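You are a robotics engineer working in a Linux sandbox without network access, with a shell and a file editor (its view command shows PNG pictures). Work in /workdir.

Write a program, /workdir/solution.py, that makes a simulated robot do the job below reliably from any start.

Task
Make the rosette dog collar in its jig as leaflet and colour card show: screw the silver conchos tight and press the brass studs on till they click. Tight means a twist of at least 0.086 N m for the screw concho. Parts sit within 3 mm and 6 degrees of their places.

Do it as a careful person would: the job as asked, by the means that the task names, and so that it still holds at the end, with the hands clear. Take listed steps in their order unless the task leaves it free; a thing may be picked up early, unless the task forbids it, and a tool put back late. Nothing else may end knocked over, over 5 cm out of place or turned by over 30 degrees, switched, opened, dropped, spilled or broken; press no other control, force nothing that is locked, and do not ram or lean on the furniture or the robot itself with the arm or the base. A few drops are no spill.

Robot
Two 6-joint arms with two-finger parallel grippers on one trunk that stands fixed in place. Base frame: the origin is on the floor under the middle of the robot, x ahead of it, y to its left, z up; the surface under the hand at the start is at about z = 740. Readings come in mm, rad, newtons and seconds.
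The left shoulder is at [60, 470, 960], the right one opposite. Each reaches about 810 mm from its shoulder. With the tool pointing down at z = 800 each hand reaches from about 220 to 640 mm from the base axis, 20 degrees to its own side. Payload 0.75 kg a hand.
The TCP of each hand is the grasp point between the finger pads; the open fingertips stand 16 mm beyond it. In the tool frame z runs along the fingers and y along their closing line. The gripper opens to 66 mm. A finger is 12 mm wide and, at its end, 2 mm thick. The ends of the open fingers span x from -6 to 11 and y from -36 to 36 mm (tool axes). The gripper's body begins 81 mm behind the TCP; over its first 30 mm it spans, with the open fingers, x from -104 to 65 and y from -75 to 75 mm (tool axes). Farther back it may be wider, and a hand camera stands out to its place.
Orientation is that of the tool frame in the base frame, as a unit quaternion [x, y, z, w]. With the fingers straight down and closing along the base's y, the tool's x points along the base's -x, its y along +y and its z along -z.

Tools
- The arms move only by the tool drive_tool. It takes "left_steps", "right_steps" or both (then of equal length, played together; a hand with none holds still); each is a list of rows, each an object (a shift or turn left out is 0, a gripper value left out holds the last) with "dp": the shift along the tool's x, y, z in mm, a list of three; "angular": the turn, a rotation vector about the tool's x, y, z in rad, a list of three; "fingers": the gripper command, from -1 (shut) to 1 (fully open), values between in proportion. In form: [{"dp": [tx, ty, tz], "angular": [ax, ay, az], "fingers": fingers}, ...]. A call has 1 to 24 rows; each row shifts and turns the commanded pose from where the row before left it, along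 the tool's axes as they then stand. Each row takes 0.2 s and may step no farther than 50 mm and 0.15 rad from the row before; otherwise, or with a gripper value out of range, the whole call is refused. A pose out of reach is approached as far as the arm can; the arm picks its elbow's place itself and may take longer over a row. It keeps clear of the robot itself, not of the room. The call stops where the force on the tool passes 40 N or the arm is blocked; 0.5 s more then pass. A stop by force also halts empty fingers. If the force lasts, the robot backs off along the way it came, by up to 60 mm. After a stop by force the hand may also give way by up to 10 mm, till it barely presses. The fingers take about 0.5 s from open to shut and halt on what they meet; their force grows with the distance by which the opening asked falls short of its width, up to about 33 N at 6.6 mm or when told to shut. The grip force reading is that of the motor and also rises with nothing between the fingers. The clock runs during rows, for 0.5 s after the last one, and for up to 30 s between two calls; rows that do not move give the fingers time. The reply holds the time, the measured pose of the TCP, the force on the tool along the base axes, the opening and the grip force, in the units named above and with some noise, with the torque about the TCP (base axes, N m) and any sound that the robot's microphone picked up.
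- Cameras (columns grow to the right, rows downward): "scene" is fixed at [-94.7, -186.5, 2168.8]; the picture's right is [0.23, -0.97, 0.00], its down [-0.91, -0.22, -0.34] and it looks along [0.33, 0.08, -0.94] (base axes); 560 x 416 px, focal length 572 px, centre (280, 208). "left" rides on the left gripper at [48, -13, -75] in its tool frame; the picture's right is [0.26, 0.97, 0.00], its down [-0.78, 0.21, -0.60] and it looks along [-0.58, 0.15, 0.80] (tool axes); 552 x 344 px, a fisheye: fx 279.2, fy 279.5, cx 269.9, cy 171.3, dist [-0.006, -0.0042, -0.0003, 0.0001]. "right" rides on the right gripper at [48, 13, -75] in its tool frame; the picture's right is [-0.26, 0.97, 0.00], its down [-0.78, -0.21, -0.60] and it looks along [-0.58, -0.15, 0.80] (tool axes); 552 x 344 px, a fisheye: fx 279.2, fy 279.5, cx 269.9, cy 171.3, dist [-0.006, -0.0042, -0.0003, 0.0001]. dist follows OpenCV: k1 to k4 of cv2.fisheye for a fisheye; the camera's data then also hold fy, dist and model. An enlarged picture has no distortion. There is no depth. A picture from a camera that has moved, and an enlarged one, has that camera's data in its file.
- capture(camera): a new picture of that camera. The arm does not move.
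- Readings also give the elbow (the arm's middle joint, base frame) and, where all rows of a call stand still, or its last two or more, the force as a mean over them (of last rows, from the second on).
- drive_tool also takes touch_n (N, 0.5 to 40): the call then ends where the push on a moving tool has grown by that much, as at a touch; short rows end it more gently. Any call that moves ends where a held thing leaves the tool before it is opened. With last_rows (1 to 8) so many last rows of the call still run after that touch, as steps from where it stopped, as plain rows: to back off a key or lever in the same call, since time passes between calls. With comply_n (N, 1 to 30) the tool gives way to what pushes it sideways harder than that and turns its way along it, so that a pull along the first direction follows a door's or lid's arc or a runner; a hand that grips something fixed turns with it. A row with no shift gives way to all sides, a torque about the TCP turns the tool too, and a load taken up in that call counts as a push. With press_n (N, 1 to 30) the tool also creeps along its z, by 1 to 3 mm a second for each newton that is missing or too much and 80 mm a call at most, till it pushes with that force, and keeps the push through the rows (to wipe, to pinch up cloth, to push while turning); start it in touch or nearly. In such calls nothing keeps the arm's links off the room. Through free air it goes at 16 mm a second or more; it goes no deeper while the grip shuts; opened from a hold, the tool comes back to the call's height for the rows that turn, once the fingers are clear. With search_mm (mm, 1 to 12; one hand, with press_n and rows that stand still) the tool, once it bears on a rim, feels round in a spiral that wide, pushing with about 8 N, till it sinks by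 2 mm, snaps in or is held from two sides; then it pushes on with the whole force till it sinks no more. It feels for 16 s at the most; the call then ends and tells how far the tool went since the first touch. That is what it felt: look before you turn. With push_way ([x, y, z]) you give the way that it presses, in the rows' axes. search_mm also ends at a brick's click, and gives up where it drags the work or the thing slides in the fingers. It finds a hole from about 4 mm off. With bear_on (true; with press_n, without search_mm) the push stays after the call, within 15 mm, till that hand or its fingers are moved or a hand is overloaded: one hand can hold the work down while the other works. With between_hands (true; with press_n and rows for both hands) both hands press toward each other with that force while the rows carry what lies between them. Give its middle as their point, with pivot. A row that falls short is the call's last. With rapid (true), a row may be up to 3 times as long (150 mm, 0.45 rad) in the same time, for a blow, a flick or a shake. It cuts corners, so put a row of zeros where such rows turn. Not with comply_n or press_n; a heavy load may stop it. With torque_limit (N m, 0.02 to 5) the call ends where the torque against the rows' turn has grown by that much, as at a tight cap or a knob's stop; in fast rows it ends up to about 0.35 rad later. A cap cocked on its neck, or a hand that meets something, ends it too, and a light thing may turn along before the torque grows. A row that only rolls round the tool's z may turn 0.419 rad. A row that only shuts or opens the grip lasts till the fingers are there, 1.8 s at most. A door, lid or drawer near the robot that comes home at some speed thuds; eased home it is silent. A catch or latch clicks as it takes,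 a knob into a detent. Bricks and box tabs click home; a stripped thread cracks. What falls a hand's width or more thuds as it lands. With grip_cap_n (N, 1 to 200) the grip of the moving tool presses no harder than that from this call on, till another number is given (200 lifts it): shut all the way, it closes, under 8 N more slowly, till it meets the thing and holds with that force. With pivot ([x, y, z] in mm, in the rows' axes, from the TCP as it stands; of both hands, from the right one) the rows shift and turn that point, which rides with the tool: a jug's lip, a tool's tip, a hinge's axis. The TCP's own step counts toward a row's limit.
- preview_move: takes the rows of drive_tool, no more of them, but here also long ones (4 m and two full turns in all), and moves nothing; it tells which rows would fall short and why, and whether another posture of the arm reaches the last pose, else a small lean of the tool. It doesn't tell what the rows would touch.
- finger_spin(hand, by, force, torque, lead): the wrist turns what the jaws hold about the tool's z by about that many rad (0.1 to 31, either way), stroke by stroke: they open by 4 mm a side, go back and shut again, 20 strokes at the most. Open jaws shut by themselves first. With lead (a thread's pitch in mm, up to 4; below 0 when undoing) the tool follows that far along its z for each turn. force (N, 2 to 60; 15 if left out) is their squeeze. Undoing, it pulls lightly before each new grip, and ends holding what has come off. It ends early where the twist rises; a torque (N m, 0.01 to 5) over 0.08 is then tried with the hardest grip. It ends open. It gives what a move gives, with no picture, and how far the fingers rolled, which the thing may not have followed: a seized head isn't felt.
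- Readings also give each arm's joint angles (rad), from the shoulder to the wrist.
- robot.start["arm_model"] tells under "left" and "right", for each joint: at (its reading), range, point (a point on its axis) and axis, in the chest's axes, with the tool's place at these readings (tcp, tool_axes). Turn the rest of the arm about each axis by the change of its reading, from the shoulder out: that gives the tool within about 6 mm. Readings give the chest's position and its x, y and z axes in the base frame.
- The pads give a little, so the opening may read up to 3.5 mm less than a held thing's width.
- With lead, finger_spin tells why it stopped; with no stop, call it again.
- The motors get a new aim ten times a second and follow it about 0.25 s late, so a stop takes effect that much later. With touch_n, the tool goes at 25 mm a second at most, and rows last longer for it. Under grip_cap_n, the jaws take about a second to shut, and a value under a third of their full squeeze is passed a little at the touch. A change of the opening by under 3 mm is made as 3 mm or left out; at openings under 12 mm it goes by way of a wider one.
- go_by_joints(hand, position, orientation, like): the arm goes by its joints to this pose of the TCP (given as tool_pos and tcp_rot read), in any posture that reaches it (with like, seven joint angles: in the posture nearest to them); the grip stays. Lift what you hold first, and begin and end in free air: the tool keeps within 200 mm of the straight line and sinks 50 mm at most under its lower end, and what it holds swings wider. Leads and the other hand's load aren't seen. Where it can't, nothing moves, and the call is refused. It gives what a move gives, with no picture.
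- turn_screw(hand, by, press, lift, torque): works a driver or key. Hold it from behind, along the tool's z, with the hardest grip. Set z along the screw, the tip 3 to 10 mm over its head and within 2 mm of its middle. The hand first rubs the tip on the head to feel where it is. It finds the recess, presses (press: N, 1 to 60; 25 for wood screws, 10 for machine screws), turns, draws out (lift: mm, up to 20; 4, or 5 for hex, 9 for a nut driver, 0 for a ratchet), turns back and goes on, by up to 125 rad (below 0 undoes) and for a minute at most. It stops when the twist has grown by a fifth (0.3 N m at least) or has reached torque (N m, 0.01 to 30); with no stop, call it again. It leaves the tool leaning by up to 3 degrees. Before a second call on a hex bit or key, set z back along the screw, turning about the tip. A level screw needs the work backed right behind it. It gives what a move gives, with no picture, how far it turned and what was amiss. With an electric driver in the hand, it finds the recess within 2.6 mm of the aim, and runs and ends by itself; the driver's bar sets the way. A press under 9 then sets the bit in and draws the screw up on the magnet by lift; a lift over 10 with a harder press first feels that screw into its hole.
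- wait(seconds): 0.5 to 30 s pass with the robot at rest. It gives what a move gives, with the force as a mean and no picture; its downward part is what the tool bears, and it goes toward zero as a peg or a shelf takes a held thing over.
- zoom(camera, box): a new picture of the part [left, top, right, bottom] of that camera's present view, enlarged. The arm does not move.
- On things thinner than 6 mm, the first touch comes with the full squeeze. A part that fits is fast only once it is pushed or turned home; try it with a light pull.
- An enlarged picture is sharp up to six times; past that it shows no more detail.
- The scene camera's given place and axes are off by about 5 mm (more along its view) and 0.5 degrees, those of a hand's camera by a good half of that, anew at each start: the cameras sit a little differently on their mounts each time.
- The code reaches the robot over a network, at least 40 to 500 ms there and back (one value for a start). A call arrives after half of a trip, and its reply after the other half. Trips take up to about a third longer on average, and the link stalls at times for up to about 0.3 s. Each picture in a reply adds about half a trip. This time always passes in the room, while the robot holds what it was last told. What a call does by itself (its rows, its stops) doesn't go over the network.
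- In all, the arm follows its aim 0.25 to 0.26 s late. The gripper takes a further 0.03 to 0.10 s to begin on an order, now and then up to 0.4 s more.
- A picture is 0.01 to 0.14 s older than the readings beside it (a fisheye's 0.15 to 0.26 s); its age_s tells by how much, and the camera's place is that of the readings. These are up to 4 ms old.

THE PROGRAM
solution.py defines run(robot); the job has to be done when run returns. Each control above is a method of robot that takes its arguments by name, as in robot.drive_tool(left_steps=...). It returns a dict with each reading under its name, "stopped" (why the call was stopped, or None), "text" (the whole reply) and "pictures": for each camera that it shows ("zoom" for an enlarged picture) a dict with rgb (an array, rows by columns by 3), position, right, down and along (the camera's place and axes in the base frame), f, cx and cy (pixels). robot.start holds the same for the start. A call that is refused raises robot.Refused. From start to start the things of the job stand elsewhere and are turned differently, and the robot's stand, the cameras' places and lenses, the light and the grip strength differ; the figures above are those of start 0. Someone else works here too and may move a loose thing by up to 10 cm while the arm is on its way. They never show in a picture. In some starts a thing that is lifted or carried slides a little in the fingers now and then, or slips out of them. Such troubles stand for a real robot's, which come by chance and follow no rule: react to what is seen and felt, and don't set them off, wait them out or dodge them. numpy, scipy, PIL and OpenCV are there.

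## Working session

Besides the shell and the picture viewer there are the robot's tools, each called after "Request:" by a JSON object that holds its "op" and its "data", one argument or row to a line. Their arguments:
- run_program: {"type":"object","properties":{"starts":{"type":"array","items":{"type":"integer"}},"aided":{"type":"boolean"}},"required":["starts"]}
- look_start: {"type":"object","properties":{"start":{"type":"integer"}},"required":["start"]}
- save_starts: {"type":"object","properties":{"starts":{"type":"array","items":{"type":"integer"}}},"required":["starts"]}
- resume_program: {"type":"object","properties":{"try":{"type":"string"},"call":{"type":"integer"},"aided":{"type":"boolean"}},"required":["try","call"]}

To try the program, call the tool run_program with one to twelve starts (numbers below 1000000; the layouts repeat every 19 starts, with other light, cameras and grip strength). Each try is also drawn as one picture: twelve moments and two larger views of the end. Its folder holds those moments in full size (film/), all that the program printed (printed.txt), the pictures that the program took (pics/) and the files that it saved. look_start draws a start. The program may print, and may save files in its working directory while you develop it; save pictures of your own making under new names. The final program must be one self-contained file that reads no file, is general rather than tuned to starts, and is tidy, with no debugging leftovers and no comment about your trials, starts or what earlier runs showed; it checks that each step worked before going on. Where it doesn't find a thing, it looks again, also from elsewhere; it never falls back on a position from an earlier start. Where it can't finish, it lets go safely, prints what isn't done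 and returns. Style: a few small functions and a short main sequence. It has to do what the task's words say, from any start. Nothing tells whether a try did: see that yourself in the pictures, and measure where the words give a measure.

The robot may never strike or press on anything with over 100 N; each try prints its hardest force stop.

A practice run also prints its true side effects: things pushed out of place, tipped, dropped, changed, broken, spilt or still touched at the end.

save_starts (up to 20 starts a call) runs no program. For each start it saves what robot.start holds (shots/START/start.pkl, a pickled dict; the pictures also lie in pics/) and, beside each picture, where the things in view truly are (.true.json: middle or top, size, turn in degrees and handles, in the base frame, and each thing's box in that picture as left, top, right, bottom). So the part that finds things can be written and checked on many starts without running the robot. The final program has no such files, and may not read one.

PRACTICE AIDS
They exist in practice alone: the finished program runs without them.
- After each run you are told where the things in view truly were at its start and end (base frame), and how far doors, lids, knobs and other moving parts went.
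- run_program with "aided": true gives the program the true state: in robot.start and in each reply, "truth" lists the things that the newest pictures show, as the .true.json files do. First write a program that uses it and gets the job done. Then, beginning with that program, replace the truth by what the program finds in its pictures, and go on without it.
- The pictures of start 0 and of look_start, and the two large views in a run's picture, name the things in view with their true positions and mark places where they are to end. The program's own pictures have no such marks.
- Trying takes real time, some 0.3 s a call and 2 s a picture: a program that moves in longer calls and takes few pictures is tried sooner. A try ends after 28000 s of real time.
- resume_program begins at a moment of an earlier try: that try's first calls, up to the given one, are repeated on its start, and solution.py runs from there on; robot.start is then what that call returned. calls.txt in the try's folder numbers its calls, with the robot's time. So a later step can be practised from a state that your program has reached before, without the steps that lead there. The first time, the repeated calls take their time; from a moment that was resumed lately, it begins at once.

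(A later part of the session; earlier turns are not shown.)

```bash
cd /workdir && cat src/h_carry.py src/d_plan.py; cat dev/e33.py; cat dev/t61.py; cat dev/hook.py
```

```text
# ---------------------------------------------------------------- carrying round parts
def grip_point(part):
    """Fingertips go a little under a rosette, and stay a little over the foot of the other parts."""
    return part.place + (-1.0 if part.flat else 2.5) * UP


def ways_at(bench, arm, part):
    """An arm's postures for holding a part where it is."""
    return postures(arm, grip_point(part), bench.heights(part.place), 2 * part.kind.radius + 11)


def pair_ways(part, takes, puts):
    """The best postures for taking a part and putting it down level, as (cost, take, put); petals end along the strap."""
    def cost(take, put):
        skew = (part.yaw + put.heading - take.heading) / PETAL if part.flat and part.yaw is not None else 0
        return take.cost + put.cost + 0.12 * np.abs(take.q - put.q)[3:].sum() + 4 * abs(skew - round(skew))

    pairs = [(cost(take, put), take, put) for take in takes for put in puts if take.lean == put.lean]
    return min(pairs, key=lambda pair: pair[0], default=None)


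def choose_ways(bench, arm, part, puts):
    pair = pair_ways(part, ways_at(bench, arm, part), puts)
    require(pair, f'the {part.name} part is out of reach')
    return pair[1:]


def look_at(bench, arm, part, way):
    """See from above whether a part is still where it was, and what lies round it."""
    bench.use(arm)
    approach(arm, np.r_[part.place[:2], CLEAR + 8], way.axes, bench.heights(), 66)
    view = arm.look()
    bench.parts.remove(part)
    bench.recent = part.place
    bench.scan([view], part.place[:2], (130, 130))
    near = [other for other in bench.parts if other.name == part.name and norm((other.place - part.place)[:2]) < 25]
    require(near, f'the {part.name} part is not where it was')
    part = near[0]
    if part.flat:
        part.place += (view.eye - part.place) * ((TABLE + PINS) / 2 - part.place[2]) / (view.eye[2] - part.place[2])
    if part.sight(view, 4, 13 if part.flat else 0.1) < 0.35:
        bench.parts.remove(part)
        raise Trouble(f'what lies there is no {part.name} part')
    return part


class Hold:
    """A part in a hand. As a context, it lays the part on the table when something goes wrong."""

    def __init__(self, bench, arm, part, way):
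        """Come down on the part, measuring it on the way, and grip it."""
        self.bench, self.arm, self.part, self.way, size = bench, arm, part, way, 2 * part.kind.radius
        approach(arm, part.place + (part.kind.height + 6) * UP, way.axes, bench.heights(), size + 11)
        view = arm.zoom(part.place + 4 * UP, size / 2 + 7)
        require(part.sight(view, 4.5, 7 if part.flat else 5) > 0.6, f'the {part.name} part has moved')
        arm.settle(grip_point(part) + 3 * UP, way.axes, 1.0)
        arm.lower(grip_point(part), way.axes)
        require(-4 < arm.grip(0) - size < 2, f'the {part.name} part is not in the fingers')
        bench.parts.remove(part)
        self.note()
        self.offset[1] = 0

    def __enter__(self):
        return self

    def __exit__(self, failure, *_):
        if failure and self.arm.width < 2 * self.part.kind.radius + 4 and self.arm.grip(0) > 3:
            rise(self.arm)
            self.lay_down(*free_spot(self.bench, self.arm, self.part, [self.way]))

    def note(self):
        tip, axes = self.arm.true_pose()
        self.offset, self.skew = axes.T @ (self.part.place - tip), self.part.yaw - heading_of(axes)

    def reckon(self):
        """Bring the part's place and yaw up to date with the hand's."""
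        tip, axes = self.arm.true_pose()
        self.part.place, self.part.yaw = tip + axes @ self.offset, self.skew + heading_of(axes)
        return self.part

    def sight(self):
        """Measure anew how the part sits in the fingers."""
        part = self.reckon()
        clarity = part.sight(self.arm.zoom(part.place + 4 * UP, part.kind.radius + 7), 3.5, 3)
        require(clarity > 0.3 and abs(self.arm.width + 1 - 2 * part.kind.radius) < 3, f'the {part.name} part has slipped')
        self.note()

    def pose(self, foot, way):
        return foot - way.axes @ self.offset, way.axes

    def hover(self, foot, way, gap=2.5):
        """Carry the part to above a place, see how it sits and come to rest just over the place."""
        approach(self.arm, *self.pose(np.r_[foot[:2], HOVER], way), self.bench.heights())
        self.arm.glide(*self.pose(foot + (gap + 4.5) * UP, way))
        self.sight()
        self.arm.settle(*self.pose(foot + gap * UP, way))

    def let_go(self):
        self.arm.bear(0)
        self.arm.grip(2 * self.part.kind.radius + 9)
        return self.reckon()

    def lay_down(self, spot, way):
        approach(self.arm, *self.pose(spot + 6 * UP, way), self.bench.heights())
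        self.arm.lower(*self.pose(spot - 3 * UP, way))
        self.let_go().place[2] = TABLE
        self.bench.parts.append(self.part)


def free_spot(bench, arm, part, takes, serves=lambda laid: True):
    """A clear place between the arms where a part may be laid, and the posture for that."""
    room = 2 * ndimage.distance_transform_edt(bench.bare & (bench.heights(part.place) <= TABLE))
    spots = grid((bench.jig[0] - 130, 0), (80, 260), 10, TABLE).reshape(-1, 3)
    reach = np.max([norm((spots - other.chain.shoulder)[:, :2]) for other in bench.arms], 0)
    costs = np.maximum(reach, 580) + 10 * np.maximum(0, part.kind.radius + 28 - cell_values(room, spots))
    for spot in spots[np.argsort(costs)[:150:3]]:
        laid = Part(part.name, spot)
        pair = pair_ways(laid, takes, ways_at(bench, arm, laid))
        if pair and serves(laid):
            return spot, pair[2]
    raise Trouble('there is no room to lay a part down')


def bring_near(bench, name, puts):
    """A part and an arm that can both take it and put it; if need be, it is first laid where that can be done."""
    plan = lambda arm, part: pair_ways(part, ways_at(bench, arm, part), puts[arm]) if puts[arm] else None
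    for _ in range(3):
        choices = list(itertools.product(bench.arms, bench.find(name)))
        plans = [(pair, arm, part) for arm, part in choices if (pair := plan(arm, part))]
        if plans:
            pair, arm, part = min(plans, key=lambda choice: choice[0][0] - choice[2].score)
            return look_at(bench, arm, part, pair[1]), arm
        plans = [(ways[0], arm, part) for arm, part in choices if (ways := ways_at(bench, arm, part))]
        require(plans, f'no hand reaches a {name} part')
        way, arm, part = min(plans, key=lambda choice: choice[0].cost - choice[2].score)
        part = look_at(bench, arm, part, way)
        spot, put = free_spot(bench, arm, part, ways_at(bench, arm, part), lambda laid: any(plan(a, laid) for a in bench.arms))
        with Hold(bench, arm, part, choose_ways(bench, arm, part, [put])[0]) as hold:
            hold.lay_down(spot, put)
    raise Trouble(f'no hand can bring a {name} part to its post')


def look_down(bench, arm, index, way):
    """An enlarged picture from straight above a post."""
    top = bench.post(index)
    aside = way.axes @ (arm.lens.mount + arm.camera_shift - TIP) * [1, 1, 0]
    tips = [np.r_[(top - share * aside)[:2], HOVER + 6] for share in (1, 0.6, 0.2)]
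    bench.use(arm)
    approach(arm, max(tips, key=lambda tip: min(joint_room(arm.solve(tip, way.axes)), 0)), way.axes, bench.heights(), 52)
    return arm.zoom(top, 26)


def require_seen(arm, condition, complaint):
    """Where a thing does not show, the next look is taken from another posture."""
    arm.barred += [arm.q] * (not condition)
    require(condition, complaint)


def view_post(bench, arm, index, way):
    """A picture from above a post, and the post's top as far as the leather round it tells it."""
    view, top = look_down(bench, arm, index, way), bench.post(index)
    foot = np.r_[top[:2], COLLAR + 4]
    if any((name, index) in bench.mounted for name in LARGE_COLOURS):
        rosette = Part(LARGE_COLOURS[LONG.index(index)], foot)
        shows, place = rosette.sight(view, 11, 5) > 0.25, rosette.place
    else:
        clarity, place = find_band(view, foot)
        shows = clarity > 0.7
    require_seen(arm, shows, f'the leather does not show at post {index + 1}')
    return view, top + place - foot


def fetch(bench, name, index, puts):
    """Measure a post with the empty hand and take a part for it; puts lists each arm's postures there.

    Gives the hold, the post's top and the posture."""
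    part, arm = bring_near(bench, name, puts)
    take, put = choose_ways(bench, arm, part, puts[arm])
    clarity, top = find_post(*view_post(bench, arm, index, put), (6, 11))
    require_seen(arm, clarity > 0.5, f'post {index + 1} does not show')
    part = look_at(bench, arm, part, take)
    alike = [way for way in puts[arm] if way.lean == put.lean and abs(way.heading - put.heading) < 0.11]
    take, put = choose_ways(bench, arm, part, alike)
    return Hold(bench, arm, part, take), top, put


def post_ways(bench, name, index):
    """Each arm's postures for putting a part on a post; for pressing on a stud, the elbow should be well bent."""
    part = Part(name, bench.post(index) - 4 * UP)
    puts = {arm: ways_at(bench, arm, part) for arm in bench.arms}
    require(any(puts.values()), f'no hand reaches post {index + 1}')
    bend = min(1.0, max(way.q[2] for ways in puts.values() for way in ways) - 0.08) if name == 'stud' else 0
    return {arm: [way for way in ways if way.q[2] > bend] for arm, ways in puts.items()}


def easiest(puts):
    """The best arm and posture among each arm's postures."""
    return min(((arm, ways[0]) for arm, ways in puts.items() if ways), key=lambda choice: choice[1].cost)


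def check_mounted(bench, view, name, index, foot, reach, depth):
    """Find a part on its post, near where its foot should be; where the post is bare, it no longer counts as mounted."""
    part = bench.mounted[name, index]
    seen = Part(name, foot)
    seen.sight(view, reach, depth)
    if seen.sight(view, 1, 1.5) > 0.45 and norm((seen.place - foot)[:2]) < reach:
        part.place, part.yaw = seen.place, seen.yaw
        return part
    if find_post(view, np.r_[foot[:2], POST_TOPS[index]], (reach + 2, reach + 2))[0] > 0.5:
        del bench.mounted[name, index]
    raise Trouble(f'the {name} part does not show on post {index + 1}')


def view_mounted(bench, arm, name, index, way):
    """A part on its post as seen from straight above, and the post's top."""
    view, top = view_post(bench, arm, index, way)
    return check_mounted(bench, view, name, index, top - 2.5 * UP, 10 if name == 'stud' else 7, 4), top

# ---------------------------------------------------------------- postures and paths
def box_points(xs, ys, zs, step=14):
    spans = [np.linspace(a, b, int((b - a) / step) + 2) for a, b in (xs, ys, zs)]
    return np.stack(np.meshgrid(*spans), -1).reshape(-1, 3)


HAND_BODY = np.vstack([box_points((-22, 22), (-76, 76), (-102, -74)),       # finger rail
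                       box_points((36, 66), (-26, 26), (-95, -64)),         # camera
                       box_points((-112, 66), (-24, 24), (-150, -106)),     # brackets
                       box_points((-36, 36), (-36, 36), (-240, -150), 36)])     # wrist
LEANS = np.radians([35, 42])     # leaning, the hands reach farther and their cameras look straight down
HOVER = TABLE + 47      # a part this high is well over the posts
CLEAR = TABLE + 57      # fingertips this high pass over everything but the cards
HEADINGS = np.radians(np.arange(-180, 180, 3))
CELLS = grid((470, 0), (430, 760), 2.0, TABLE)
Way = namedtuple('Way', 'cost heading lean axes q')


def cell_values(chart, points):
    """What a chart of the table holds at some points."""
    index = np.rint((points[..., :2] - CELLS[0, 0, :2]) / 2).astype(int)
    return chart[tuple(np.moveaxis(np.clip(index, 0, np.array(chart.shape) - 1), -1, 0))]


def headroom(heights, points):
    """How far the lowest of some points is above what stands under it."""
    return (points[..., 2] - cell_values(heights, points)).min()


def joint_room(q):
    """How far a posture is from the joints' ends, the stretched elbow and the straight wrist."""
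    return min(2 * (1.185 - q[1]), q[2] - 0.62, 2.8 - q[2], 2.97 - abs(q[3]), q[4] - 0.2, 2.07 - q[4], 3.0 - abs(q[5]))


def postures(arm, tip, heights, opening, leans=LEANS, headings=HEADINGS):
    """The ways to have the fingertips at a place, best first; those near a posture that was barred come late."""
    fingers = np.vstack([finger_points(opening, side, 3) for side in (-1, 1)]) - TIP
    ways = []
    for lean, heading in itertools.product(leans, headings):
        axes = leaning(heading, lean)
        q = arm.solve(tip, axes)
        room = joint_room(q)
        if room < 0 or joint_room(arm.solve(np.r_[tip[:2], max(tip[2], CLEAR)], axes)) < -0.03:
            continue
        near = headroom(heights, tip + fingers @ axes.T + [0, 0, 2])
        body = headroom(heights, tip + (HAND_BODY - TIP) @ axes.T) - 6
        if body > 0:
            strain = 0.05 / (room + 0.05) + 0.6 * max(0, 1.25 - q[2]) + 0.3 * max(0, 0.6 - q[4])
            strain += sum(max(0, 3 - 6 * np.abs(q - barred).max()) for barred in arm.barred)
            ways.append(Way(strain + 2 / (body + 2) + 0.2 * max(0, -near) + 0.3 * lean, heading, lean, axes, q))
    return sorted(ways, key=lambda way: way.cost)


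def rise(arm):
    """Lift the hand straight up, clear of everything low."""
    tip = arm.true_pose()[0]
    if tip[2] < CLEAR - 4:
        arm.glide(np.r_[tip[:2], CLEAR])


def travel(arm, q, heights, opening=None):
    """Go to a high posture by the joints, arching over whatever is in the hand's way."""
    rise(arm)
    heights = np.maximum(heights, CLEAR - 18)
    hand = np.vstack([HAND_BODY] + [finger_points(opening or arm.width, side) for side in (-1, 1)]) - TIP
    count = int(np.abs((q - arm.q) * [3, 3, 2, 1, 1, 1]).max() / 0.09) + 3
    shares = np.linspace(0, 1, count + 1)[1:, None]
    line = arm.q + (1 - np.cos(np.pi * shares)) / 2 * (q - arm.q)
    best = (-np.inf, line)
    for arch in np.arange(0, 0.8, 0.02):
        path = line + arch * np.sin(np.pi * shares).clip(0) ** 0.7 * [0, -1, 0.5, 0, 0, 0]
        path[:, 2] = np.minimum(path[:, 2], np.maximum(line[:, 2], 2.6))
        rooms = np.array([headroom(heights, p + hand @ r.T) for p, r in map(arm.true_pose, path)])
        best = max(best, (rooms.min(), path), key=lambda way: way[0])
        if rooms.min() > min(14, rooms[0] - 2, rooms[-1] - 2):
            break
    arm.follow(list(best[1]), opening)


def approach(arm, tip, axes, heights, opening=None):
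    """Travel to above a pose and come straight down to it."""
    travel(arm, arm.solve(np.r_[tip[:2], max(tip[2], CLEAR)], axes), heights, opening)
    if tip[2] < CLEAR:
        arm.glide(tip, axes)


def thread(arm, tip, axes, depth, sure, least):
    """Lower a held thing's hole over a post, whose top it meets at this pose; unless it surely sinks, rub round for it."""
    for radius in (0, 1.2, 2.2):
        if radius:
            arm.rub(tip, radius, 3)
        sunk = depth - arm.lower(tip - depth * UP, axes)
        if sunk > sure:
            return
    require(sunk > least, 'the part does not find its post')

rng=np.random.default_rng()
def set_stud(bench,index,puts):
    hold,top,way=fetch(bench,'stud',index,puts)
    with hold:
        hold.hover(top,way); thread(hold.arm,*hold.pose(top,way),6,2,0.8)
    bench.mounted['stud',index]=hold.part
    hold.let_go()
def push_dome(bench,index,puts):
    arm,way=easiest(puts)
    stud=view_mounted(bench,arm,'stud',index,way)[0]
    off=rng.uniform(-1.0,1.8); apex=stud.place+(12-1.6)*UP; R=rz(way.heading)
    spot=apex+R@[off,0,0]; arm.grip(5); rec=[]
    now=lambda:(R.T@(arm.true_pose()[0]-apex)).round(1).tolist()
    arm.settle(spot+3.5*UP,way.axes); rec.append(('S',now()))
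    arm.lower(spot,way.axes); rec.append(('L',now()))
    for f in (3,6,9,12,15,18,21,24):
        if arm.clicked or norm(np.array(now())[:2]-[0.6,0])>3.6: break
        arm.bear(f); rec.append((f,now()))
    arm.bear(0)
    radial=np.arctan2(*(apex-arm.chain.shoulder)[1::-1])
    tr('DOME',repr(dict(side=arm.side[0],h=round(np.degrees(way.heading)),rel=round(np.degrees(wrapped(way.heading-radial))),lean=round(np.degrees(way.lean)),q2=round(float(arm.q[2]),2),index=index,off=round(off,1),ok=arm.clicked,w=arm.width,rec=rec)))
def main(robot):
    B=Bench(robot); left=[s for s in STEPS if s[0].startswith(('survey','face','stud'))]
    while left and attempt(B,*left[0]): left.pop(0)
    B.park_all()
import glob,sys,numpy as np
R=[]
for f in sorted(glob.glob(f'/workdir/runs/{sys.argv[1]}_*/trace.txt')):
    for l in open(f):
        if ' DOME ' in l: d=eval(l.split(' DOME ')[1]); d['run']=f.split('start')[1][:2]; R.append(d)
print(len(R),sum(d['ok'] for d in R))
for d in sorted(R,key=lambda d:d['rec'][1][1][0]):
    r=d['rec']; f=lambda p:'%.1f,%.1f,%.1f'%tuple(p)
    print('OK' if d['ok'] else '--',d['run'],d['side'],d['rel'],'L',f(r[1][1]),*['%s:%s'%(k,f(p)) for k,p in (r[2:] if not d['ok'] else r[2:3]+r[3:][-1:])][-3:])

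import pickle, time, builtins
np.set_printoptions(linewidth=200,suppress=True,precision=2)
LOG=[]; TAG=['']; TRUTH=[None]; CALLS=[0]; QUIET=[0]; NOW=[0]; _T=open('trace.txt','w')
def tr(*a): builtins.print(f'#{CALLS[0]}',*a,file=_T,flush=True)
def print(*a): tr('***',*a); builtins.print(f'#{CALLS[0]}',*a)
_View=View.__init__
def _init(s,picture,arm):
    _View(s,picture,arm); pic=dict(picture); pic['rgb']=cv2.imencode('.jpg',picture['rgb'],[cv2.IMWRITE_JPEG_QUALITY,95,cv2.IMWRITE_JPEG_SAMPLING_FACTOR,cv2.IMWRITE_JPEG_SAMPLING_FACTOR_444])[1]
    LOG.append(('pic',arm.side,dict(picture=pic,q=s.q,width=s.width,errors=arm.errors.copy(),shift=arm.camera_shift.copy(),tint=arm.table_tint,tag=TAG[0],truth=TRUTH[0],call=CALLS[0])))
View.__init__=_init
_play=Arm.play
def _pl(s,aims,*a,**k):
    try: _play(s,aims,*a,**k)
    finally: LOG.append(('play',s.side,dict(aim=s.aim.copy(),q=s.q.copy(),tip=s.true_pose()[0],force=s.reply[s.side+'_force'],torque=s.reply[s.side+'_wrist_torque'],call=CALLS[0],tag=TAG[0],width=s.width,squeeze=s.squeeze,errors=s.errors,bias=s.drift.copy())))
Arm.play=_pl
_fp=find_post
def find_post(view,guess,reach):
    r=_fp(view,guess,reach); tr('post',r[1],'d',r[1]-guess,'c %.2f'%r[0]); LOG.append(('round',CALLS[0],guess,rings((0.95,0),(2.1,-1.5)),0,r)); return r
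_sight=Part.sight
def _si(s,view,*a):
    g=s.place; c=_sight(s,view,*a)
    tr('sight',s.name,'fish' if view.fisheye else 'zoom',s.place,'d',s.place-g,'yaw %.1f c %.2f'%(np.degrees(s.yaw),c)); LOG.append(('round',CALLS[0],g,flutes() if s.name=='concho' and not view.fisheye else s.kind.outline,s.yaw,(c,s.place))); return c
Part.sight=_si
def _long(f):
    def g(view,o,m,ax,*a,**k):
        r=f(view,o,m,ax,*a,**k); tr('long','strap' if o is STRAP else 'jig',r[0],'d',r[0]-m,np.degrees(rotvec(r[1]@ax.T)),'c %.2f'%r[2]); return r
    return g
find_long=_long(find_long)
_settle=Arm.settle
def _se(s,place,axes,*a,**k):
    c=CALLS[0]
    try: _settle(s,place,axes,*a,**k)
    finally: p,R=s.true_pose(); tr('settle',s.side,CALLS[0]-c,'calls',p-place,'%.1f deg q2 %.2f'%(np.degrees(norm(rotvec(R@axes.T))),s.q[2]))
Arm.settle=_se
_lower=Arm.lower
def _de(s,place,axes):
    p0=s.true_pose()[0]; c=CALLS[0]; r=_lower(s,place,axes); tr('lower by %.1f in %d'%(p0[2]-place[2],CALLS[0]-c),s.true_pose()[0]-place); return r
Arm.lower=_de
_rub=Arm.rub
def _ru(s,m,r,f): _rub(s,m,r,f); tr('RUB',r,s.true_pose()[0]-m)
Arm.rub=_ru
_thread=thread
def thread(arm,tip,*a):
    try: _thread(arm,tip,*a)
    finally: tr('thread end',arm.true_pose()[0]-tip)
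_vp=view_post
def view_post(b,arm,i,way):
    v,t=_vp(b,arm,i,way); tr('level',i,arm.side,'h %.0f l %.0f'%(np.degrees(way.heading),np.degrees(way.lean)),t-b.post(i)); return v,t
_cc=check_collar
def check_collar(a,c,h,w,p): tr('COLLAR off by',c.place-h,p); _cc(a,c,h,w,p)
_hc=has_caught
def has_caught(h,r): c=_hc(h,r); tr('caught',c); return c
_fpe=find_petals
def find_petals(v,o,g):
    r=_fpe(v,o,g); tr('petals',len(o[0]),r[1]-g,'yaw %.1f c %.2f'%(np.degrees(r[2]),r[0])); return r
_st=straighten
def straighten(a,r,*k): tr('STRAIGHTEN',r.name,'%.1f'%np.degrees(r.yaw)); _st(a,r,*k)
_bear=Arm.bear
def _be(s,f):
    _bear(s,f)
    if f: tr('bear',f,s.true_pose()[0],s.reply[s.side+'_force'])
Arm.bear=_be
_ld=Hold.lay_down
def _l(s,spot,way): tr('LAY DOWN',s.part.name,spot); _ld(s,spot,way)
Hold.lay_down=_l
class Spy:
    def __init__(s,r): s.r=r; s.start=r.start; s.Refused=r.Refused; TRUTH[0]=r.start.get('truth')
    def __getattr__(s,n):
        def f(**k):
            r=getattr(s.r,n)(**k); CALLS[0]+=1; NOW[0]=r.get('t',NOW[0])
            if r.get('truth'): TRUTH[0]=r['truth']
            if n not in('capture','zoom'):
                ex=[l[:200] for l in r['text'].split('\n') if not l.startswith(('t:','left','right','chest','stop','head'))or 'reach' in l or 'short' in l]
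                if r['stopped'] or ex: tr('!!',(r['stopped'] or '')[:150],ex)
            return r
        return f
def save(): pickle.dump(LOG,open('log.pkl','wb'))
def truth(name,near=None):
    T=[t for t in TRUTH[0] or [] if name in t['name']]
    if near is None: return T
    t=min(T,key=lambda t:norm(np.array(t['centre'][:2])-near[:2])); return t['centre'],t['yaw'],t['tilt']
def checkpoint(B,name=None):
    pk=lambda p:(p.name,p.place,p.score,p.yaw)
    st=dict(calls=CALLS[0],name=name,bench={k:v for k,v in vars(B).items() if k not in('arms','parts','mounted','views','refused','marks')},marks={k:(B.arms.index(a),tuple(w),t) for k,(a,w,t) in B.marks.items()},parts=[pk(p) for p in B.parts],mounted={k:pk(p) for k,p in B.mounted.items()},
            arms=[{k:v for k,v in vars(a).items() if k not in('robot','chain','lens')}|dict(chain_=vars(a.chain),lens_={k:v for k,v in vars(a.lens).items() if k!='arm'}) for a in B.arms])
    import gzip; pickle.dump(st,gzip.open(f'state{CALLS[0]}.pkl','wb',1))
def restore(robot,path):
    import gzip; st=pickle.load(gzip.open(path,'rb')); CALLS[0]=st['calls']; B=Bench.__new__(Bench); B.homes={}; vars(B).update(st['bench']); B.arms=[]; B.views=[]; B.refused=robot.Refused
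    def mk(d): p=Part(*d[:3]); p.yaw=d[3]; return p
    B.parts=[mk(d) for d in st['parts']]; B.mounted={k:mk(d) for k,d in st['mounted'].items()}
    for d in st['arms']:
        a=Arm.__new__(Arm); a.chain=Chain.__new__(Chain); vars(a.chain).update(d.pop('chain_')); a.lens=View.__new__(View); vars(a.lens).update(d.pop('lens_')); a.lens.arm=a; a.barred=[]; vars(a).update(d); a.robot=robot; B.arms.append(a)
    B.marks={k:(B.arms[a],Way(*w),t) for k,(a,w,t) in st.get('marks',{}).items()}
    return B,st['name']
_attempt=attempt
def attempt(bench,title,*a):
    TAG[0]=title; tr('=====',title,'t %.0f cpu %.0f'%(NOW[0],time.process_time())); checkpoint(bench,title)
    try: return _attempt(bench,title,*a)
    finally: save()
def resume(robot,path,only=None):
    B,name=restore(robot,path); left=STEPS[[s[0] for s in STEPS].index(name):][:only]
    while left and attempt(B,*left[0]): left.pop(0)
    B.park_all()
_run=run
def run(robot):
    robot=Spy(robot)
    try: globals().get('main',_run)(robot)
    finally: save(); print('t %.0f cpu %.0f'%(NOW[0],time.process_time()))
```

```bash
cd /workdir && cat src/a_geom.py src/b_view.py
```

```text
"""Make the rosette dog collar: face strap, large and small rosettes, conchos, studs."""
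import contextlib
import itertools
from collections import namedtuple

import cv2
import numpy as np
from scipy import ndimage
from scipy.spatial.transform import Rotation

# ---------------------------------------------------------------- the kit (mm)
TABLE = 740.0
RAIL, COLLAR, PINS = TABLE + 14.5, TABLE + 16.0, TABLE + 18.0       # PINS: where the board holds its rosettes
JIG_HALF, JIG_ENDS = 29.8, (-265.0, 244.2)
POSTS = np.array([152, 125, 85, 42.5, 0, -42.5, -85, -125, -152])    # from the buckle on
LONG = (2, 4, 6)
LARGE_COLOURS, SMALL_COLOURS = ('teal', 'red', 'purple'), ('yellow', 'white', 'orange')     # as on the colour card
LAYERS = COLLAR + np.array([4, 8.8])       # where large and small rosettes lie
POST_TOPS = COLLAR + np.array([17.4 if i in LONG else 8.4 for i in range(9)])
PETAL, FLUTE = np.pi / 6, np.pi / 8
TIGHT = 0.086       # N m
SLIP_LEVER = 0.0045     # N m of twist that the pads pass to a concho before they slip, for each newton of squeeze
UP = np.array([0.0, 0.0, 1.0])
TIP = np.array([-2.2, 0, 15.8])     # the lower corner of the fingertips, in tool axes


class Trouble(Exception):
    """A step that did not work."""


def require(condition, complaint):
    if not condition:
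        raise Trouble(complaint)


# ---------------------------------------------------------------- geometry
def rz(a):
    c, s = np.cos(a), np.sin(a)
    return np.array([[c, -s, 0], [s, c, 0], [0, 0, 1.0]])


def ry(a):
    c, s = np.cos(a), np.sin(a)
    return np.array([[c, 0, s], [0, 1.0, 0], [-s, 0, c]])


def turn(vector):
    return Rotation.from_rotvec(vector).as_matrix()


def rotvec(matrix):
    return Rotation.from_matrix(matrix).as_rotvec()


def norm(v):
    return np.linalg.norm(v, axis=-1)


def unit(v):
    return v / norm(v)[..., None]


def wrapped(angle, period=2 * np.pi):
    return (angle + period / 2) % period - period / 2


def pose_variance(shift, twist):
    return np.diag(np.repeat([shift, twist], 3) ** 2.0)


def eased(count):
    """Shares of a move that starts and ends gently."""
    return (1 - np.cos(np.linspace(0, np.pi, count + 1)[1:])) / 2


def leaning(heading, lean):
    """Tool axes with the fingers leaning toward a heading and the camera above them."""
    return rz(heading + np.pi) @ ry(np.pi + lean)


def heading_of(axes):
    return np.arctan2(axes[0, 1], -axes[1, 1])


def robust_fit(residuals, x, steps, prior, scale, rounds=5):
    """Gauss-Newton with Cauchy weights; prior is (mean, spread) of x."""
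    x = np.array(x, float)
    mean, spread = prior
    for _ in range(rounds):
        r = residuals(x)
        slope = np.array([(residuals(x + d) - r) / d.sum() for d in np.diag(steps)]).T
        weighted = slope.T / (scale ** 2 + r ** 2)
        x -= np.linalg.solve(weighted @ slope + np.diag(1.0 / np.square(spread)),
                             weighted @ r + (x - mean) / np.square(spread))
    return x


def finger_points(width, side, step=9):
    """Points on the outline of one finger, in tool axes."""
    z = np.r_[np.arange(16, -22, -step), -22, -38, -52, -64, -75]
    edges = np.c_[np.interp(-z, [-16, 38, 52, 75], [-2.2, -20, -28, -21]),
                  np.interp(-z, [-16, 38, 52, 75], [6.5, 22, 30, 21])]
    faces = np.c_[np.interp(-z, [0, 55], [0, 4]), np.interp(-z, [-16, 9, 39, 52], [2, 13, 24, 28])]
    return np.array([[x, side * (width / 2 + y), k] for k, xs, ys in zip(z, edges, faces)
                     for x in (*xs, xs.mean()) for y in ys])


class Chain:
    """Kinematics of one arm, with all joints counted the way of the right arm."""

    def __init__(self, start, side):
        model = start['arm_model'][side]
        points = np.array(model['point'])
        way = np.sign(model['axis'][0][2])
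        self.signs = np.array([way, 1, 1, way, 1, way])
        at = np.delete(model['at'], 2) * self.signs
        self.shoulder = points[1] + start['chest position']
        self.upper = (rz(at[0]) @ ry(at[1])).T @ (points[3] - points[1]) * [1, 0, 1]
        self.fore, self.tool = norm(points[5] - points[3]), norm(model['tcp'] - points[5])

    def frames(self, q):
        """Place and axes of the tool, and a point and direction for each joint."""
        base = rz(q[0])
        fore = base @ ry(q[1] + q[2])
        rolled = fore @ rz(q[3])
        axes = rolled @ ry(q[4]) @ rz(q[5])
        elbow = self.shoulder + base @ ry(q[1]) @ self.upper
        wrist = elbow + fore[:, 2] * self.fore
        points = np.array([self.shoulder, self.shoulder, elbow, wrist, wrist, wrist])
        ways = np.array([UP, base[:, 1], base[:, 1], fore[:, 2], rolled[:, 1], axes[:, 2]])
        return wrist + axes[:, 2] * self.tool, axes, points, ways

    def forward(self, q):
        return self.frames(q)[:2]

    def jacobian(self, q, point=(0, 0, 0)):
        place, axes, points, ways = self.frames(q)
        return np.vstack([np.cross(ways, place + axes @ point - points).T, ways.T])

    def loads(self, q):
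        """The arm's own weight on each joint, as a lever in metres."""
        place, _, points, ways = self.frames(q)
        links = np.array([points[2] - points[1], points[3] - points[2], place - points[3]])
        shares = np.array([[0, 0, 0], [1, .62, .25], [0, .62, .25], [0, 0, .25], [0, 0, .25], [0, 0, 0]])
        return (np.cross(shares @ links, -UP) * ways).sum(1) / 1000

    def inverse(self, place, axes):
        wrist = place - axes[:, 2] * self.tool - self.shoulder
        upper, skew = norm(self.upper), np.arctan2(self.upper[0], self.upper[2])
        cosine = (wrist @ wrist - upper ** 2 - self.fore ** 2) / (2 * upper * self.fore)
        bend = np.arccos(np.clip(cosine, -1, 1))
        base = np.arctan2(wrist[1], wrist[0])
        lift = (np.arctan2(np.hypot(*wrist[:2]), wrist[2]) - skew
                - np.arctan2(self.fore * np.sin(bend), upper + self.fore * np.cos(bend)))
        rest = (rz(base) @ ry(lift + bend + skew)).T @ axes
        return np.array([base, lift, bend + skew, np.arctan2(rest[1, 2], rest[0, 2]),
                         np.arccos(np.clip(rest[2, 2], -1, 1)), np.arctan2(rest[2, 1], -rest[2, 0])])


ERROR_SPREAD = np.r_[[0.03] * 3, [0.05] * 3, [0.005] * 3, [0.02] * 4]    # joints, camera, sag

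# ---------------------------------------------------------------- pictures
class View:
    """One picture, with its camera placed where the arm's calibration says it is."""

    def __init__(self, picture, arm):
        self.picture, self.arm, self.q, self.width = picture, arm, arm.q.copy(), arm.width
        self.rgb = picture['rgb']
        self.fisheye = picture.get('model') == 'fisheye'
        place, axes = arm.chain.forward(self.q)
        self.mount = axes.T @ (picture['position'] - place)
        self.gaze = axes.T @ np.column_stack([picture[k] for k in ('right', 'down', 'along')])
        self.locate()

    def locate(self, errors=None):
        errors = self.arm.errors if errors is None else errors
        self.tip, self.tool = self.arm.true_pose(self.q, errors)
        skew = self.tool @ turn(errors[6:9])
        self.eye = self.tip + skew @ (self.mount + self.arm.camera_shift - TIP)
        self.axes = skew @ self.gaze
        return self

    def project(self, points):
        c = self.picture
        x, y, z = np.moveaxis((points - self.eye) @ self.axes, -1, 0)
        if self.fisheye:
            off = np.hypot(x, y) + 1e-9
            angle = np.arctan2(off, z)
            gain = angle * np.polyval([*c['dist'][::-1], 1], angle ** 2) / off
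        else:
            gain = 1 / np.maximum(z, 1e-3)
        return np.stack([c['cx'] + c['f'] * gain * x, c['cy'] + c.get('fy', c['f']) * gain * y], -1)

    def hidden(self):
        """Mask of the pixels behind the fingers or outside the lens' circle."""
        c = self.picture
        rows, columns = np.ogrid[:self.rgb.shape[0], :self.rgb.shape[1]]
        mask = np.uint8(np.hypot(columns - c['cx'], rows - c['cy']) > 1.1 * c['f'])
        for side in (-1, 1):
            outline = self.project(self.tip + (finger_points(self.width, side) - TIP) @ self.tool.T)
            for i in range(0, len(outline) - 6, 6):
                cv2.fillConvexPoly(mask, cv2.convexHull(outline[i:i + 12].clip(-5e3, 5e3).astype(np.int32)), 1)
        return mask

    def sees(self, points, slant=1.2):
        """Which points lie in the open, and not too far to the side for their depth."""
        free = 1 - cv2.dilate(self.hidden(), np.ones((7, 7)))
        rays = points - self.eye
        return (self.sample(free, points) > 0) & (norm(rays[..., :2]) < -slant * rays[..., 2])

    def logs(self, blur=0.7):
        """Logarithms of red, green and blue: their differences do not depend on shade."""
        return np.log(cv2.GaussianBlur(self.rgb.astype(np.float32), (0, 0), blur) + 4)

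    def sample(self, image, points, outside=0):
        """The values of a picture-sized array at points of the room."""
        uv = self.project(points).astype(np.float32)
        values = cv2.remap(image, uv[..., 0], uv[..., 1], cv2.INTER_LINEAR, borderValue=(outside,) * 3)
        return values.reshape(points.shape[:-1] + image.shape[2:])


def edge_field(logs, blur, power, faint=0.1):
    """Strength and doubled direction of the colour edges at each pixel."""
    colours = cv2.GaussianBlur(logs, (0, 0), blur) @ np.float32([[.2, 1, 0], [.2, -1, -1], [.2, 0, 1]])
    du, dv = (cv2.Sobel(colours, -1, *order, scale=2.5 * blur / 8) for order in ((1, 0), (0, 1)))
    uu, vv, uv = (product @ np.ones(3, np.float32) for product in (du * du, dv * dv, du * dv))
    return np.dstack([uu - vv, 2 * uv]) / ((uu + vv + faint ** 2) ** power)[..., None]


def match(view, outline, along, start, spans, seen=None, nodes=11):
    """Search, coarse to fine, for the numbers that lay an outline on a picture's edges.

    outline turns the numbers into points of the room, and along is the outline's direction there.
    Gives the numbers and the share of the outline that the picture bears out."""
    x, spans = np.array(start, float), np.array(spans, float)
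    lattice = np.stack(np.meshgrid(*[np.linspace(-1, 1, nodes)] * len(x)), -1).reshape(-1, len(x))
    seen = 1 - cv2.dilate(view.hidden(), np.ones((9, 9))) if seen is None else seen
    finest = 0.8 if view.fisheye else 1.6

    def support(pixels, power):
        u, v = np.moveaxis(pixels, -1, 0).astype(np.float32)
        field = cv2.remap(edge_field(view.logs(0.5), blur, power) * seen[..., None], u, v, cv2.INTER_LINEAR)
        return (field * facing).sum(2).mean(1)

    while True:
        pixels = view.project(outline(x))
        du, dv = unit(view.project(outline(x) + 0.1 * along) - pixels).T
        facing = np.c_[dv * dv - du * du, -2 * du * dv]
        flows = np.array([view.project(outline(x + d)) - pixels for d in np.diag(spans)])
        step = np.median(norm(flows), 1).max() * 2 / (nodes - 1)
        blur = max(0.5 * step, finest)
        x += spans * lattice[support(pixels + np.tensordot(lattice, flows, 1), 0.75).argmax()]
        spans *= 3.6 / (nodes - 1)
        if step < 0.2 * finest:
            return x, support(view.project(outline(x))[None], 1)[0]


def circle(radius, count):
    """Points of a level circle about the origin, and its direction at them."""
    angles = np.linspace(0, 2 * np.pi, count, endpoint=False)
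    spokes = np.c_[np.cos(angles), np.sin(angles), 0 * angles]
    return radius * spokes, np.cross(UP, spokes)


def rings(*sizes):
    """The outline of a turned part from its level rings, each (radius, height)."""
    points, along = circle(1, 72)
    return np.vstack([radius * points + height * UP for radius, height in sizes]), np.tile(along, (len(sizes), 1))


def petals(radius):
    """The outline of a rosette with a petal along x, and its hole."""
    points, along = (part[np.r_[-5:6]] for part in circle(0.26 * radius, 36))
    arcs = [((points + [0.74 * radius, 0, 3.3]) @ rz(i * PETAL).T, along @ rz(i * PETAL).T) for i in range(12)]
    return tuple(map(np.vstack, zip(*arcs, rings((2.95, 4)))))


def flutes():
    """The outline of a concho's knurled rim."""
    corners = circle(1, 32)[0] * np.tile([9.5, 8.8], 16)[:, None] + 8 * UP
    along = np.roll(corners, -1, 0) - corners
    return np.vstack([corners + share * along for share in (0.15, 0.4, 0.6, 0.85)]), np.tile(unit(along), (4, 1))


def find_round(view, outline, guess, reach, depth, yaw=0.0):
    """How clearly a round thing shows near a guess, and its place."""
    points, along = (part @ rz(yaw).T for part in outline)
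    ways = np.array([[1, 0, 0], [0, 1, 0], unit(view.eye - guess)])
    x, clarity = match(view, lambda x: guess + x @ ways + points, along, (0, 0, 0), (reach, reach, depth))
    return clarity, guess + x @ ways


def find_petals(view, outline, guess):
    """Clarity, place and exact yaw of a rosette that lies close to a guess."""
    points, along = outline
    x, clarity = match(view, lambda x: guess + x[:3] + points @ rz(x[3]).T, along, (0, 0, 0, 0),
                       (1.5, 1.5, 2.5, PETAL / 2), nodes=7)
    return clarity, guess + x[:3], wrapped(x[3], PETAL)


def flute_pattern(yaw):
    """What edge_field gives along a concho's rim, in a level picture of ten pixels to the millimetre."""
    points, along = (part[:, :2] @ rz(yaw)[:2, :2].T for part in flutes())
    pattern = np.zeros((201, 201, 2), np.float32)
    pattern[tuple(np.rint(10 * points + 100).astype(int).T)] = np.c_[along ** 2 @ [1, -1], -2 * along.prod(1)] / len(points)
    return pattern


def find_concho(view, guess, reach, depth):
    """Clarity, place and yaw of a concho in an enlarged picture; its rim is faint on light leather, so all are tried."""
    logs, seen = view.logs(0.5), 1 - cv2.dilate(view.hidden(), np.ones((9, 9)))
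    yaws, fits = FLUTE * np.arange(12) / 12, []
    for foot in guess + np.outer(np.linspace(-depth, depth, 7), unit(view.eye - guess)):
        points = grid(foot[:2], [reach + 10] * 2, 0.1, foot[2] + 8)
        field = edge_field(view.sample(logs, points), 1.8, 1, 0.01) * view.sample(seen, points)[..., None]
        scores = np.array([cv2.matchTemplate(field, flute_pattern(yaw), cv2.TM_CCORR) for yaw in yaws])
        scores -= 0.7 * np.roll(scores, 6, 0)
        k, i, j = np.unravel_index(scores.argmax(), scores.shape)
        fits.append((scores.max(), points[i + 100, j + 100] - 8 * UP, yaws[k]))
    return max(fits, key=lambda fit: fit[0])


def camera_shift(view):
    """How far the camera sits from its nominal place, by the outline of the fingertips."""
    corners = np.array([[-2.2, 0, 15.8], [6.4, 0, 15.7], [6.6, 1.8, 17.5], [-8.8, 1.5, -6],
                        [8.3, 0.5, -6], [11.8, 11.8, -6]]) + [0, view.width / 2, 0]
    points, along = [], []
    for tip in (corners, corners * [1, -1, 1]):
        tip = view.tip + (tip - TIP) @ view.tool.T
        hull = cv2.convexHull(view.project(tip).astype(np.float32), returnPoints=False)[:, 0]
        for i, j in zip(hull, np.roll(hull, -1)):
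            if min(i, j) < 3:
                edge = np.linspace(tip[i], tip[j], int(norm(tip[i] - tip[j])) + 2)[1:-1]
                points += list(edge)
                along += [unit(tip[j] - tip[i])] * len(edge)
    shift, _ = match(view, lambda x: points - view.tool @ x, np.array(along), (0, 0, 0), (8, 8, 7),
                     np.ones(view.rgb.shape[:2], np.float32), 21)
    return view.arm.camera_shift + shift


def grid(middle, half, step, z):
    """Points of a level rectangle; rows run along x and columns along y."""
    xs, ys = (m + np.arange(-h, h + step / 2, step) for m, h in zip(middle, half))
    return np.stack(np.meshgrid(xs, ys, [z], indexing='ij'), -1)[:, :, 0]


WARM, DARK = (1, 0, -1), (0, -1, 0)     # mixes of log red, green and blue


def jig_outline(jig, eye):
    """Edge points of jig and collar: place, outward direction and what fades outward."""
    edges = []
    for side in (-1, 1):
        facing = side * (eye[0] - jig[0]) > JIG_HALF
        for y in np.arange(JIG_ENDS[0] + 8, JIG_ENDS[1] - 4, 7):
            edges.append((side * JIG_HALF, y, TABLE if facing else RAIL, side, 0, *WARM))
        inner = (16.5, RAIL) if side * (eye[0] - jig[0]) > -150 else (14.7, COLLAR)
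        for y in np.arange(-220, 180, 7):
            edges.append((side * inner[0], y, inner[1], side, 0, *DARK))
        end = JIG_ENDS[side > 0]
        for x in np.arange(-26, 27, 3):
            edges.append((x, end, TABLE if side * (eye[1] - jig[1] - end) > 0 else RAIL, 0, side, *WARM))
    edges = np.array(edges)
    return edges[:, :3] + [*jig, 0], np.c_[edges[:, 3:5], np.zeros(len(edges))], edges[:, 5:]


def trace_edges(view, points, outward, mixes, reach):
    """Look across each expected edge; gives which were found, their pixels and normals."""
    pixels = view.project(points)
    along = view.project(points + np.cross(outward, UP)) - pixels
    normals = unit(along[:, ::-1] * [-1, 1])
    normals *= np.sign(((view.project(points + outward) - pixels) * normals).sum(1))[:, None]
    offsets = np.arange(-reach - 2, reach + 2.1, 0.5)
    u, v = (pixels[:, None] + offsets[:, None] * normals[:, None]).astype(np.float32).transpose(2, 0, 1)
    profile = (cv2.remap(view.logs(), u, v, cv2.INTER_LINEAR) * mixes[:, None]).sum(2)
    covered = cv2.remap(cv2.dilate(view.hidden(), np.ones((21, 21))), u, v, cv2.INTER_NEAREST, borderValue=1)
    fall = -ndimage.gaussian_filter1d(profile, 1.2, axis=1, order=1) * 2
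    best = np.argmax((fall * (1 - 0.3 * (offsets / reach) ** 2))[:, 4:-4], 1) + 4
    rows = np.arange(len(points))
    before, peak, after = (fall[rows, best + k] for k in (-1, 0, 1))
    found = (peak > 0.06) & (peak >= np.maximum(before, after)) & (covered[rows, best] == 0)
    shift = offsets[best] + 0.25 * (before - after) / np.minimum(before - 2 * peak + after, -1e-9)
    return found, pixels + shift[:, None] * normals, normals


def spot_jig(view, guess, spread):
    """Where the jig seems to lie in a view, as (middle, yaw): a dark band between two warm rails."""
    logs, seen = view.logs(1.0), 1 - view.hidden().astype(np.float32)
    best = (12,)
    for yaw in np.radians(np.arange(-10, 10.1, 1.25)):
        points = grid((0, 0), (spread + 46, spread + 270), 2, 0) @ rz(yaw).T + [*guess, RAIL]
        flat = ndimage.uniform_filter1d(view.sample(logs, points), 4, axis=0)
        green, warm = flat[..., 1], flat @ np.float32(WARM)
        contrasts = [np.minimum(np.roll(green, 11 * s, 0) - green,
                                np.roll(warm, 11 * s, 0) - np.roll(warm, 21 * s, 0)) for s in (-1, 1)]
        whole = ndimage.minimum_filter1d(view.sample(seen, points), 43, axis=0, mode='constant') > 0.9
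        votes = (np.clip(np.minimum(*contrasts) / 0.3, 0, 1) - 0.35) * whole
        totals = ndimage.uniform_filter1d(votes, 245, axis=1, mode='constant')[:, 130:-140] * 245
        totals -= 2 * np.abs(np.linspace(-1, 1, totals.shape[1]))
        i, j = np.unravel_index(totals.argmax(), totals.shape)
        if totals[i, j] > best[0]:
            best = (totals[i, j], points[i, j + 135, :2], yaw)
    return best[1:]


def fit_errors(arms, jig, sightings, scale):
    """Joint offsets, sag and camera mounts of both arms and the jig's place, from its edges."""
    def residuals(x):
        parts = []
        for view, points, pixels, normals in sightings:
            view.locate(x[2:].reshape(2, -1)[arms.index(view.arm)])
            parts.append(((view.project(points + [*x[:2], 0]) - pixels) * normals).sum(1))
        return np.concatenate(parts)

    spread = np.r_[50, 50, ERROR_SPREAD, ERROR_SPREAD]
    x = robust_fit(residuals, np.r_[jig, arms[0].errors, arms[1].errors], spread / 200,
                   (np.r_[jig, np.zeros(26)], spread / 4), scale, 3)
    arms[0].errors, arms[1].errors = x[2:].reshape(2, -1)
    return x[:2]


def sight_jig(view, jig, reaches, seems):
    """The jig's edges in a view: their places on the jig, their pixels and their normals."""
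    points, outward, mixes = jig_outline(jig, view.eye)
    points -= [*jig, 0]
    middle, yaw = seems
    parts = []
    for part, reach in zip((outward[:, 1] == 0, outward[:, 1] != 0), reaches):
        found, pixels, normals = trace_edges(view, points[part] @ rz(yaw).T + [*middle, 0], outward[part], mixes[part], reach)
        parts.append((points[part][found], pixels[found], normals[found]))
    return (view, *map(np.concatenate, zip(*parts)))


def calibrate(arms, views, jig):
    """Fit both arms' errors and the jig's place to the survey's views, ever more narrowly."""
    for arm in arms:
        arm.camera_shift = np.median([camera_shift(view) for view in views if view.arm is arm], 0)
    for spread, reaches, scale in ((50, (8, 50), 12), (24, (6, 50), 6), (0, (6, 30), 3),
                                   (0, (4, 10), 1.2), (0, (3, 3), 0.6)):
        seems = [spot_jig(view.locate(), jig, spread) if spread else (jig, 0) for view in views]
        sightings = [sight_jig(view.locate(), jig, reaches, seen) for view, seen in zip(views, seems) if seen]
        jig = fit_errors(arms, jig, sightings, scale)
    for arm in arms:
        arm.table_tint = table_tint([view.locate() for view in views if view.arm is arm], jig)
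    return jig
```

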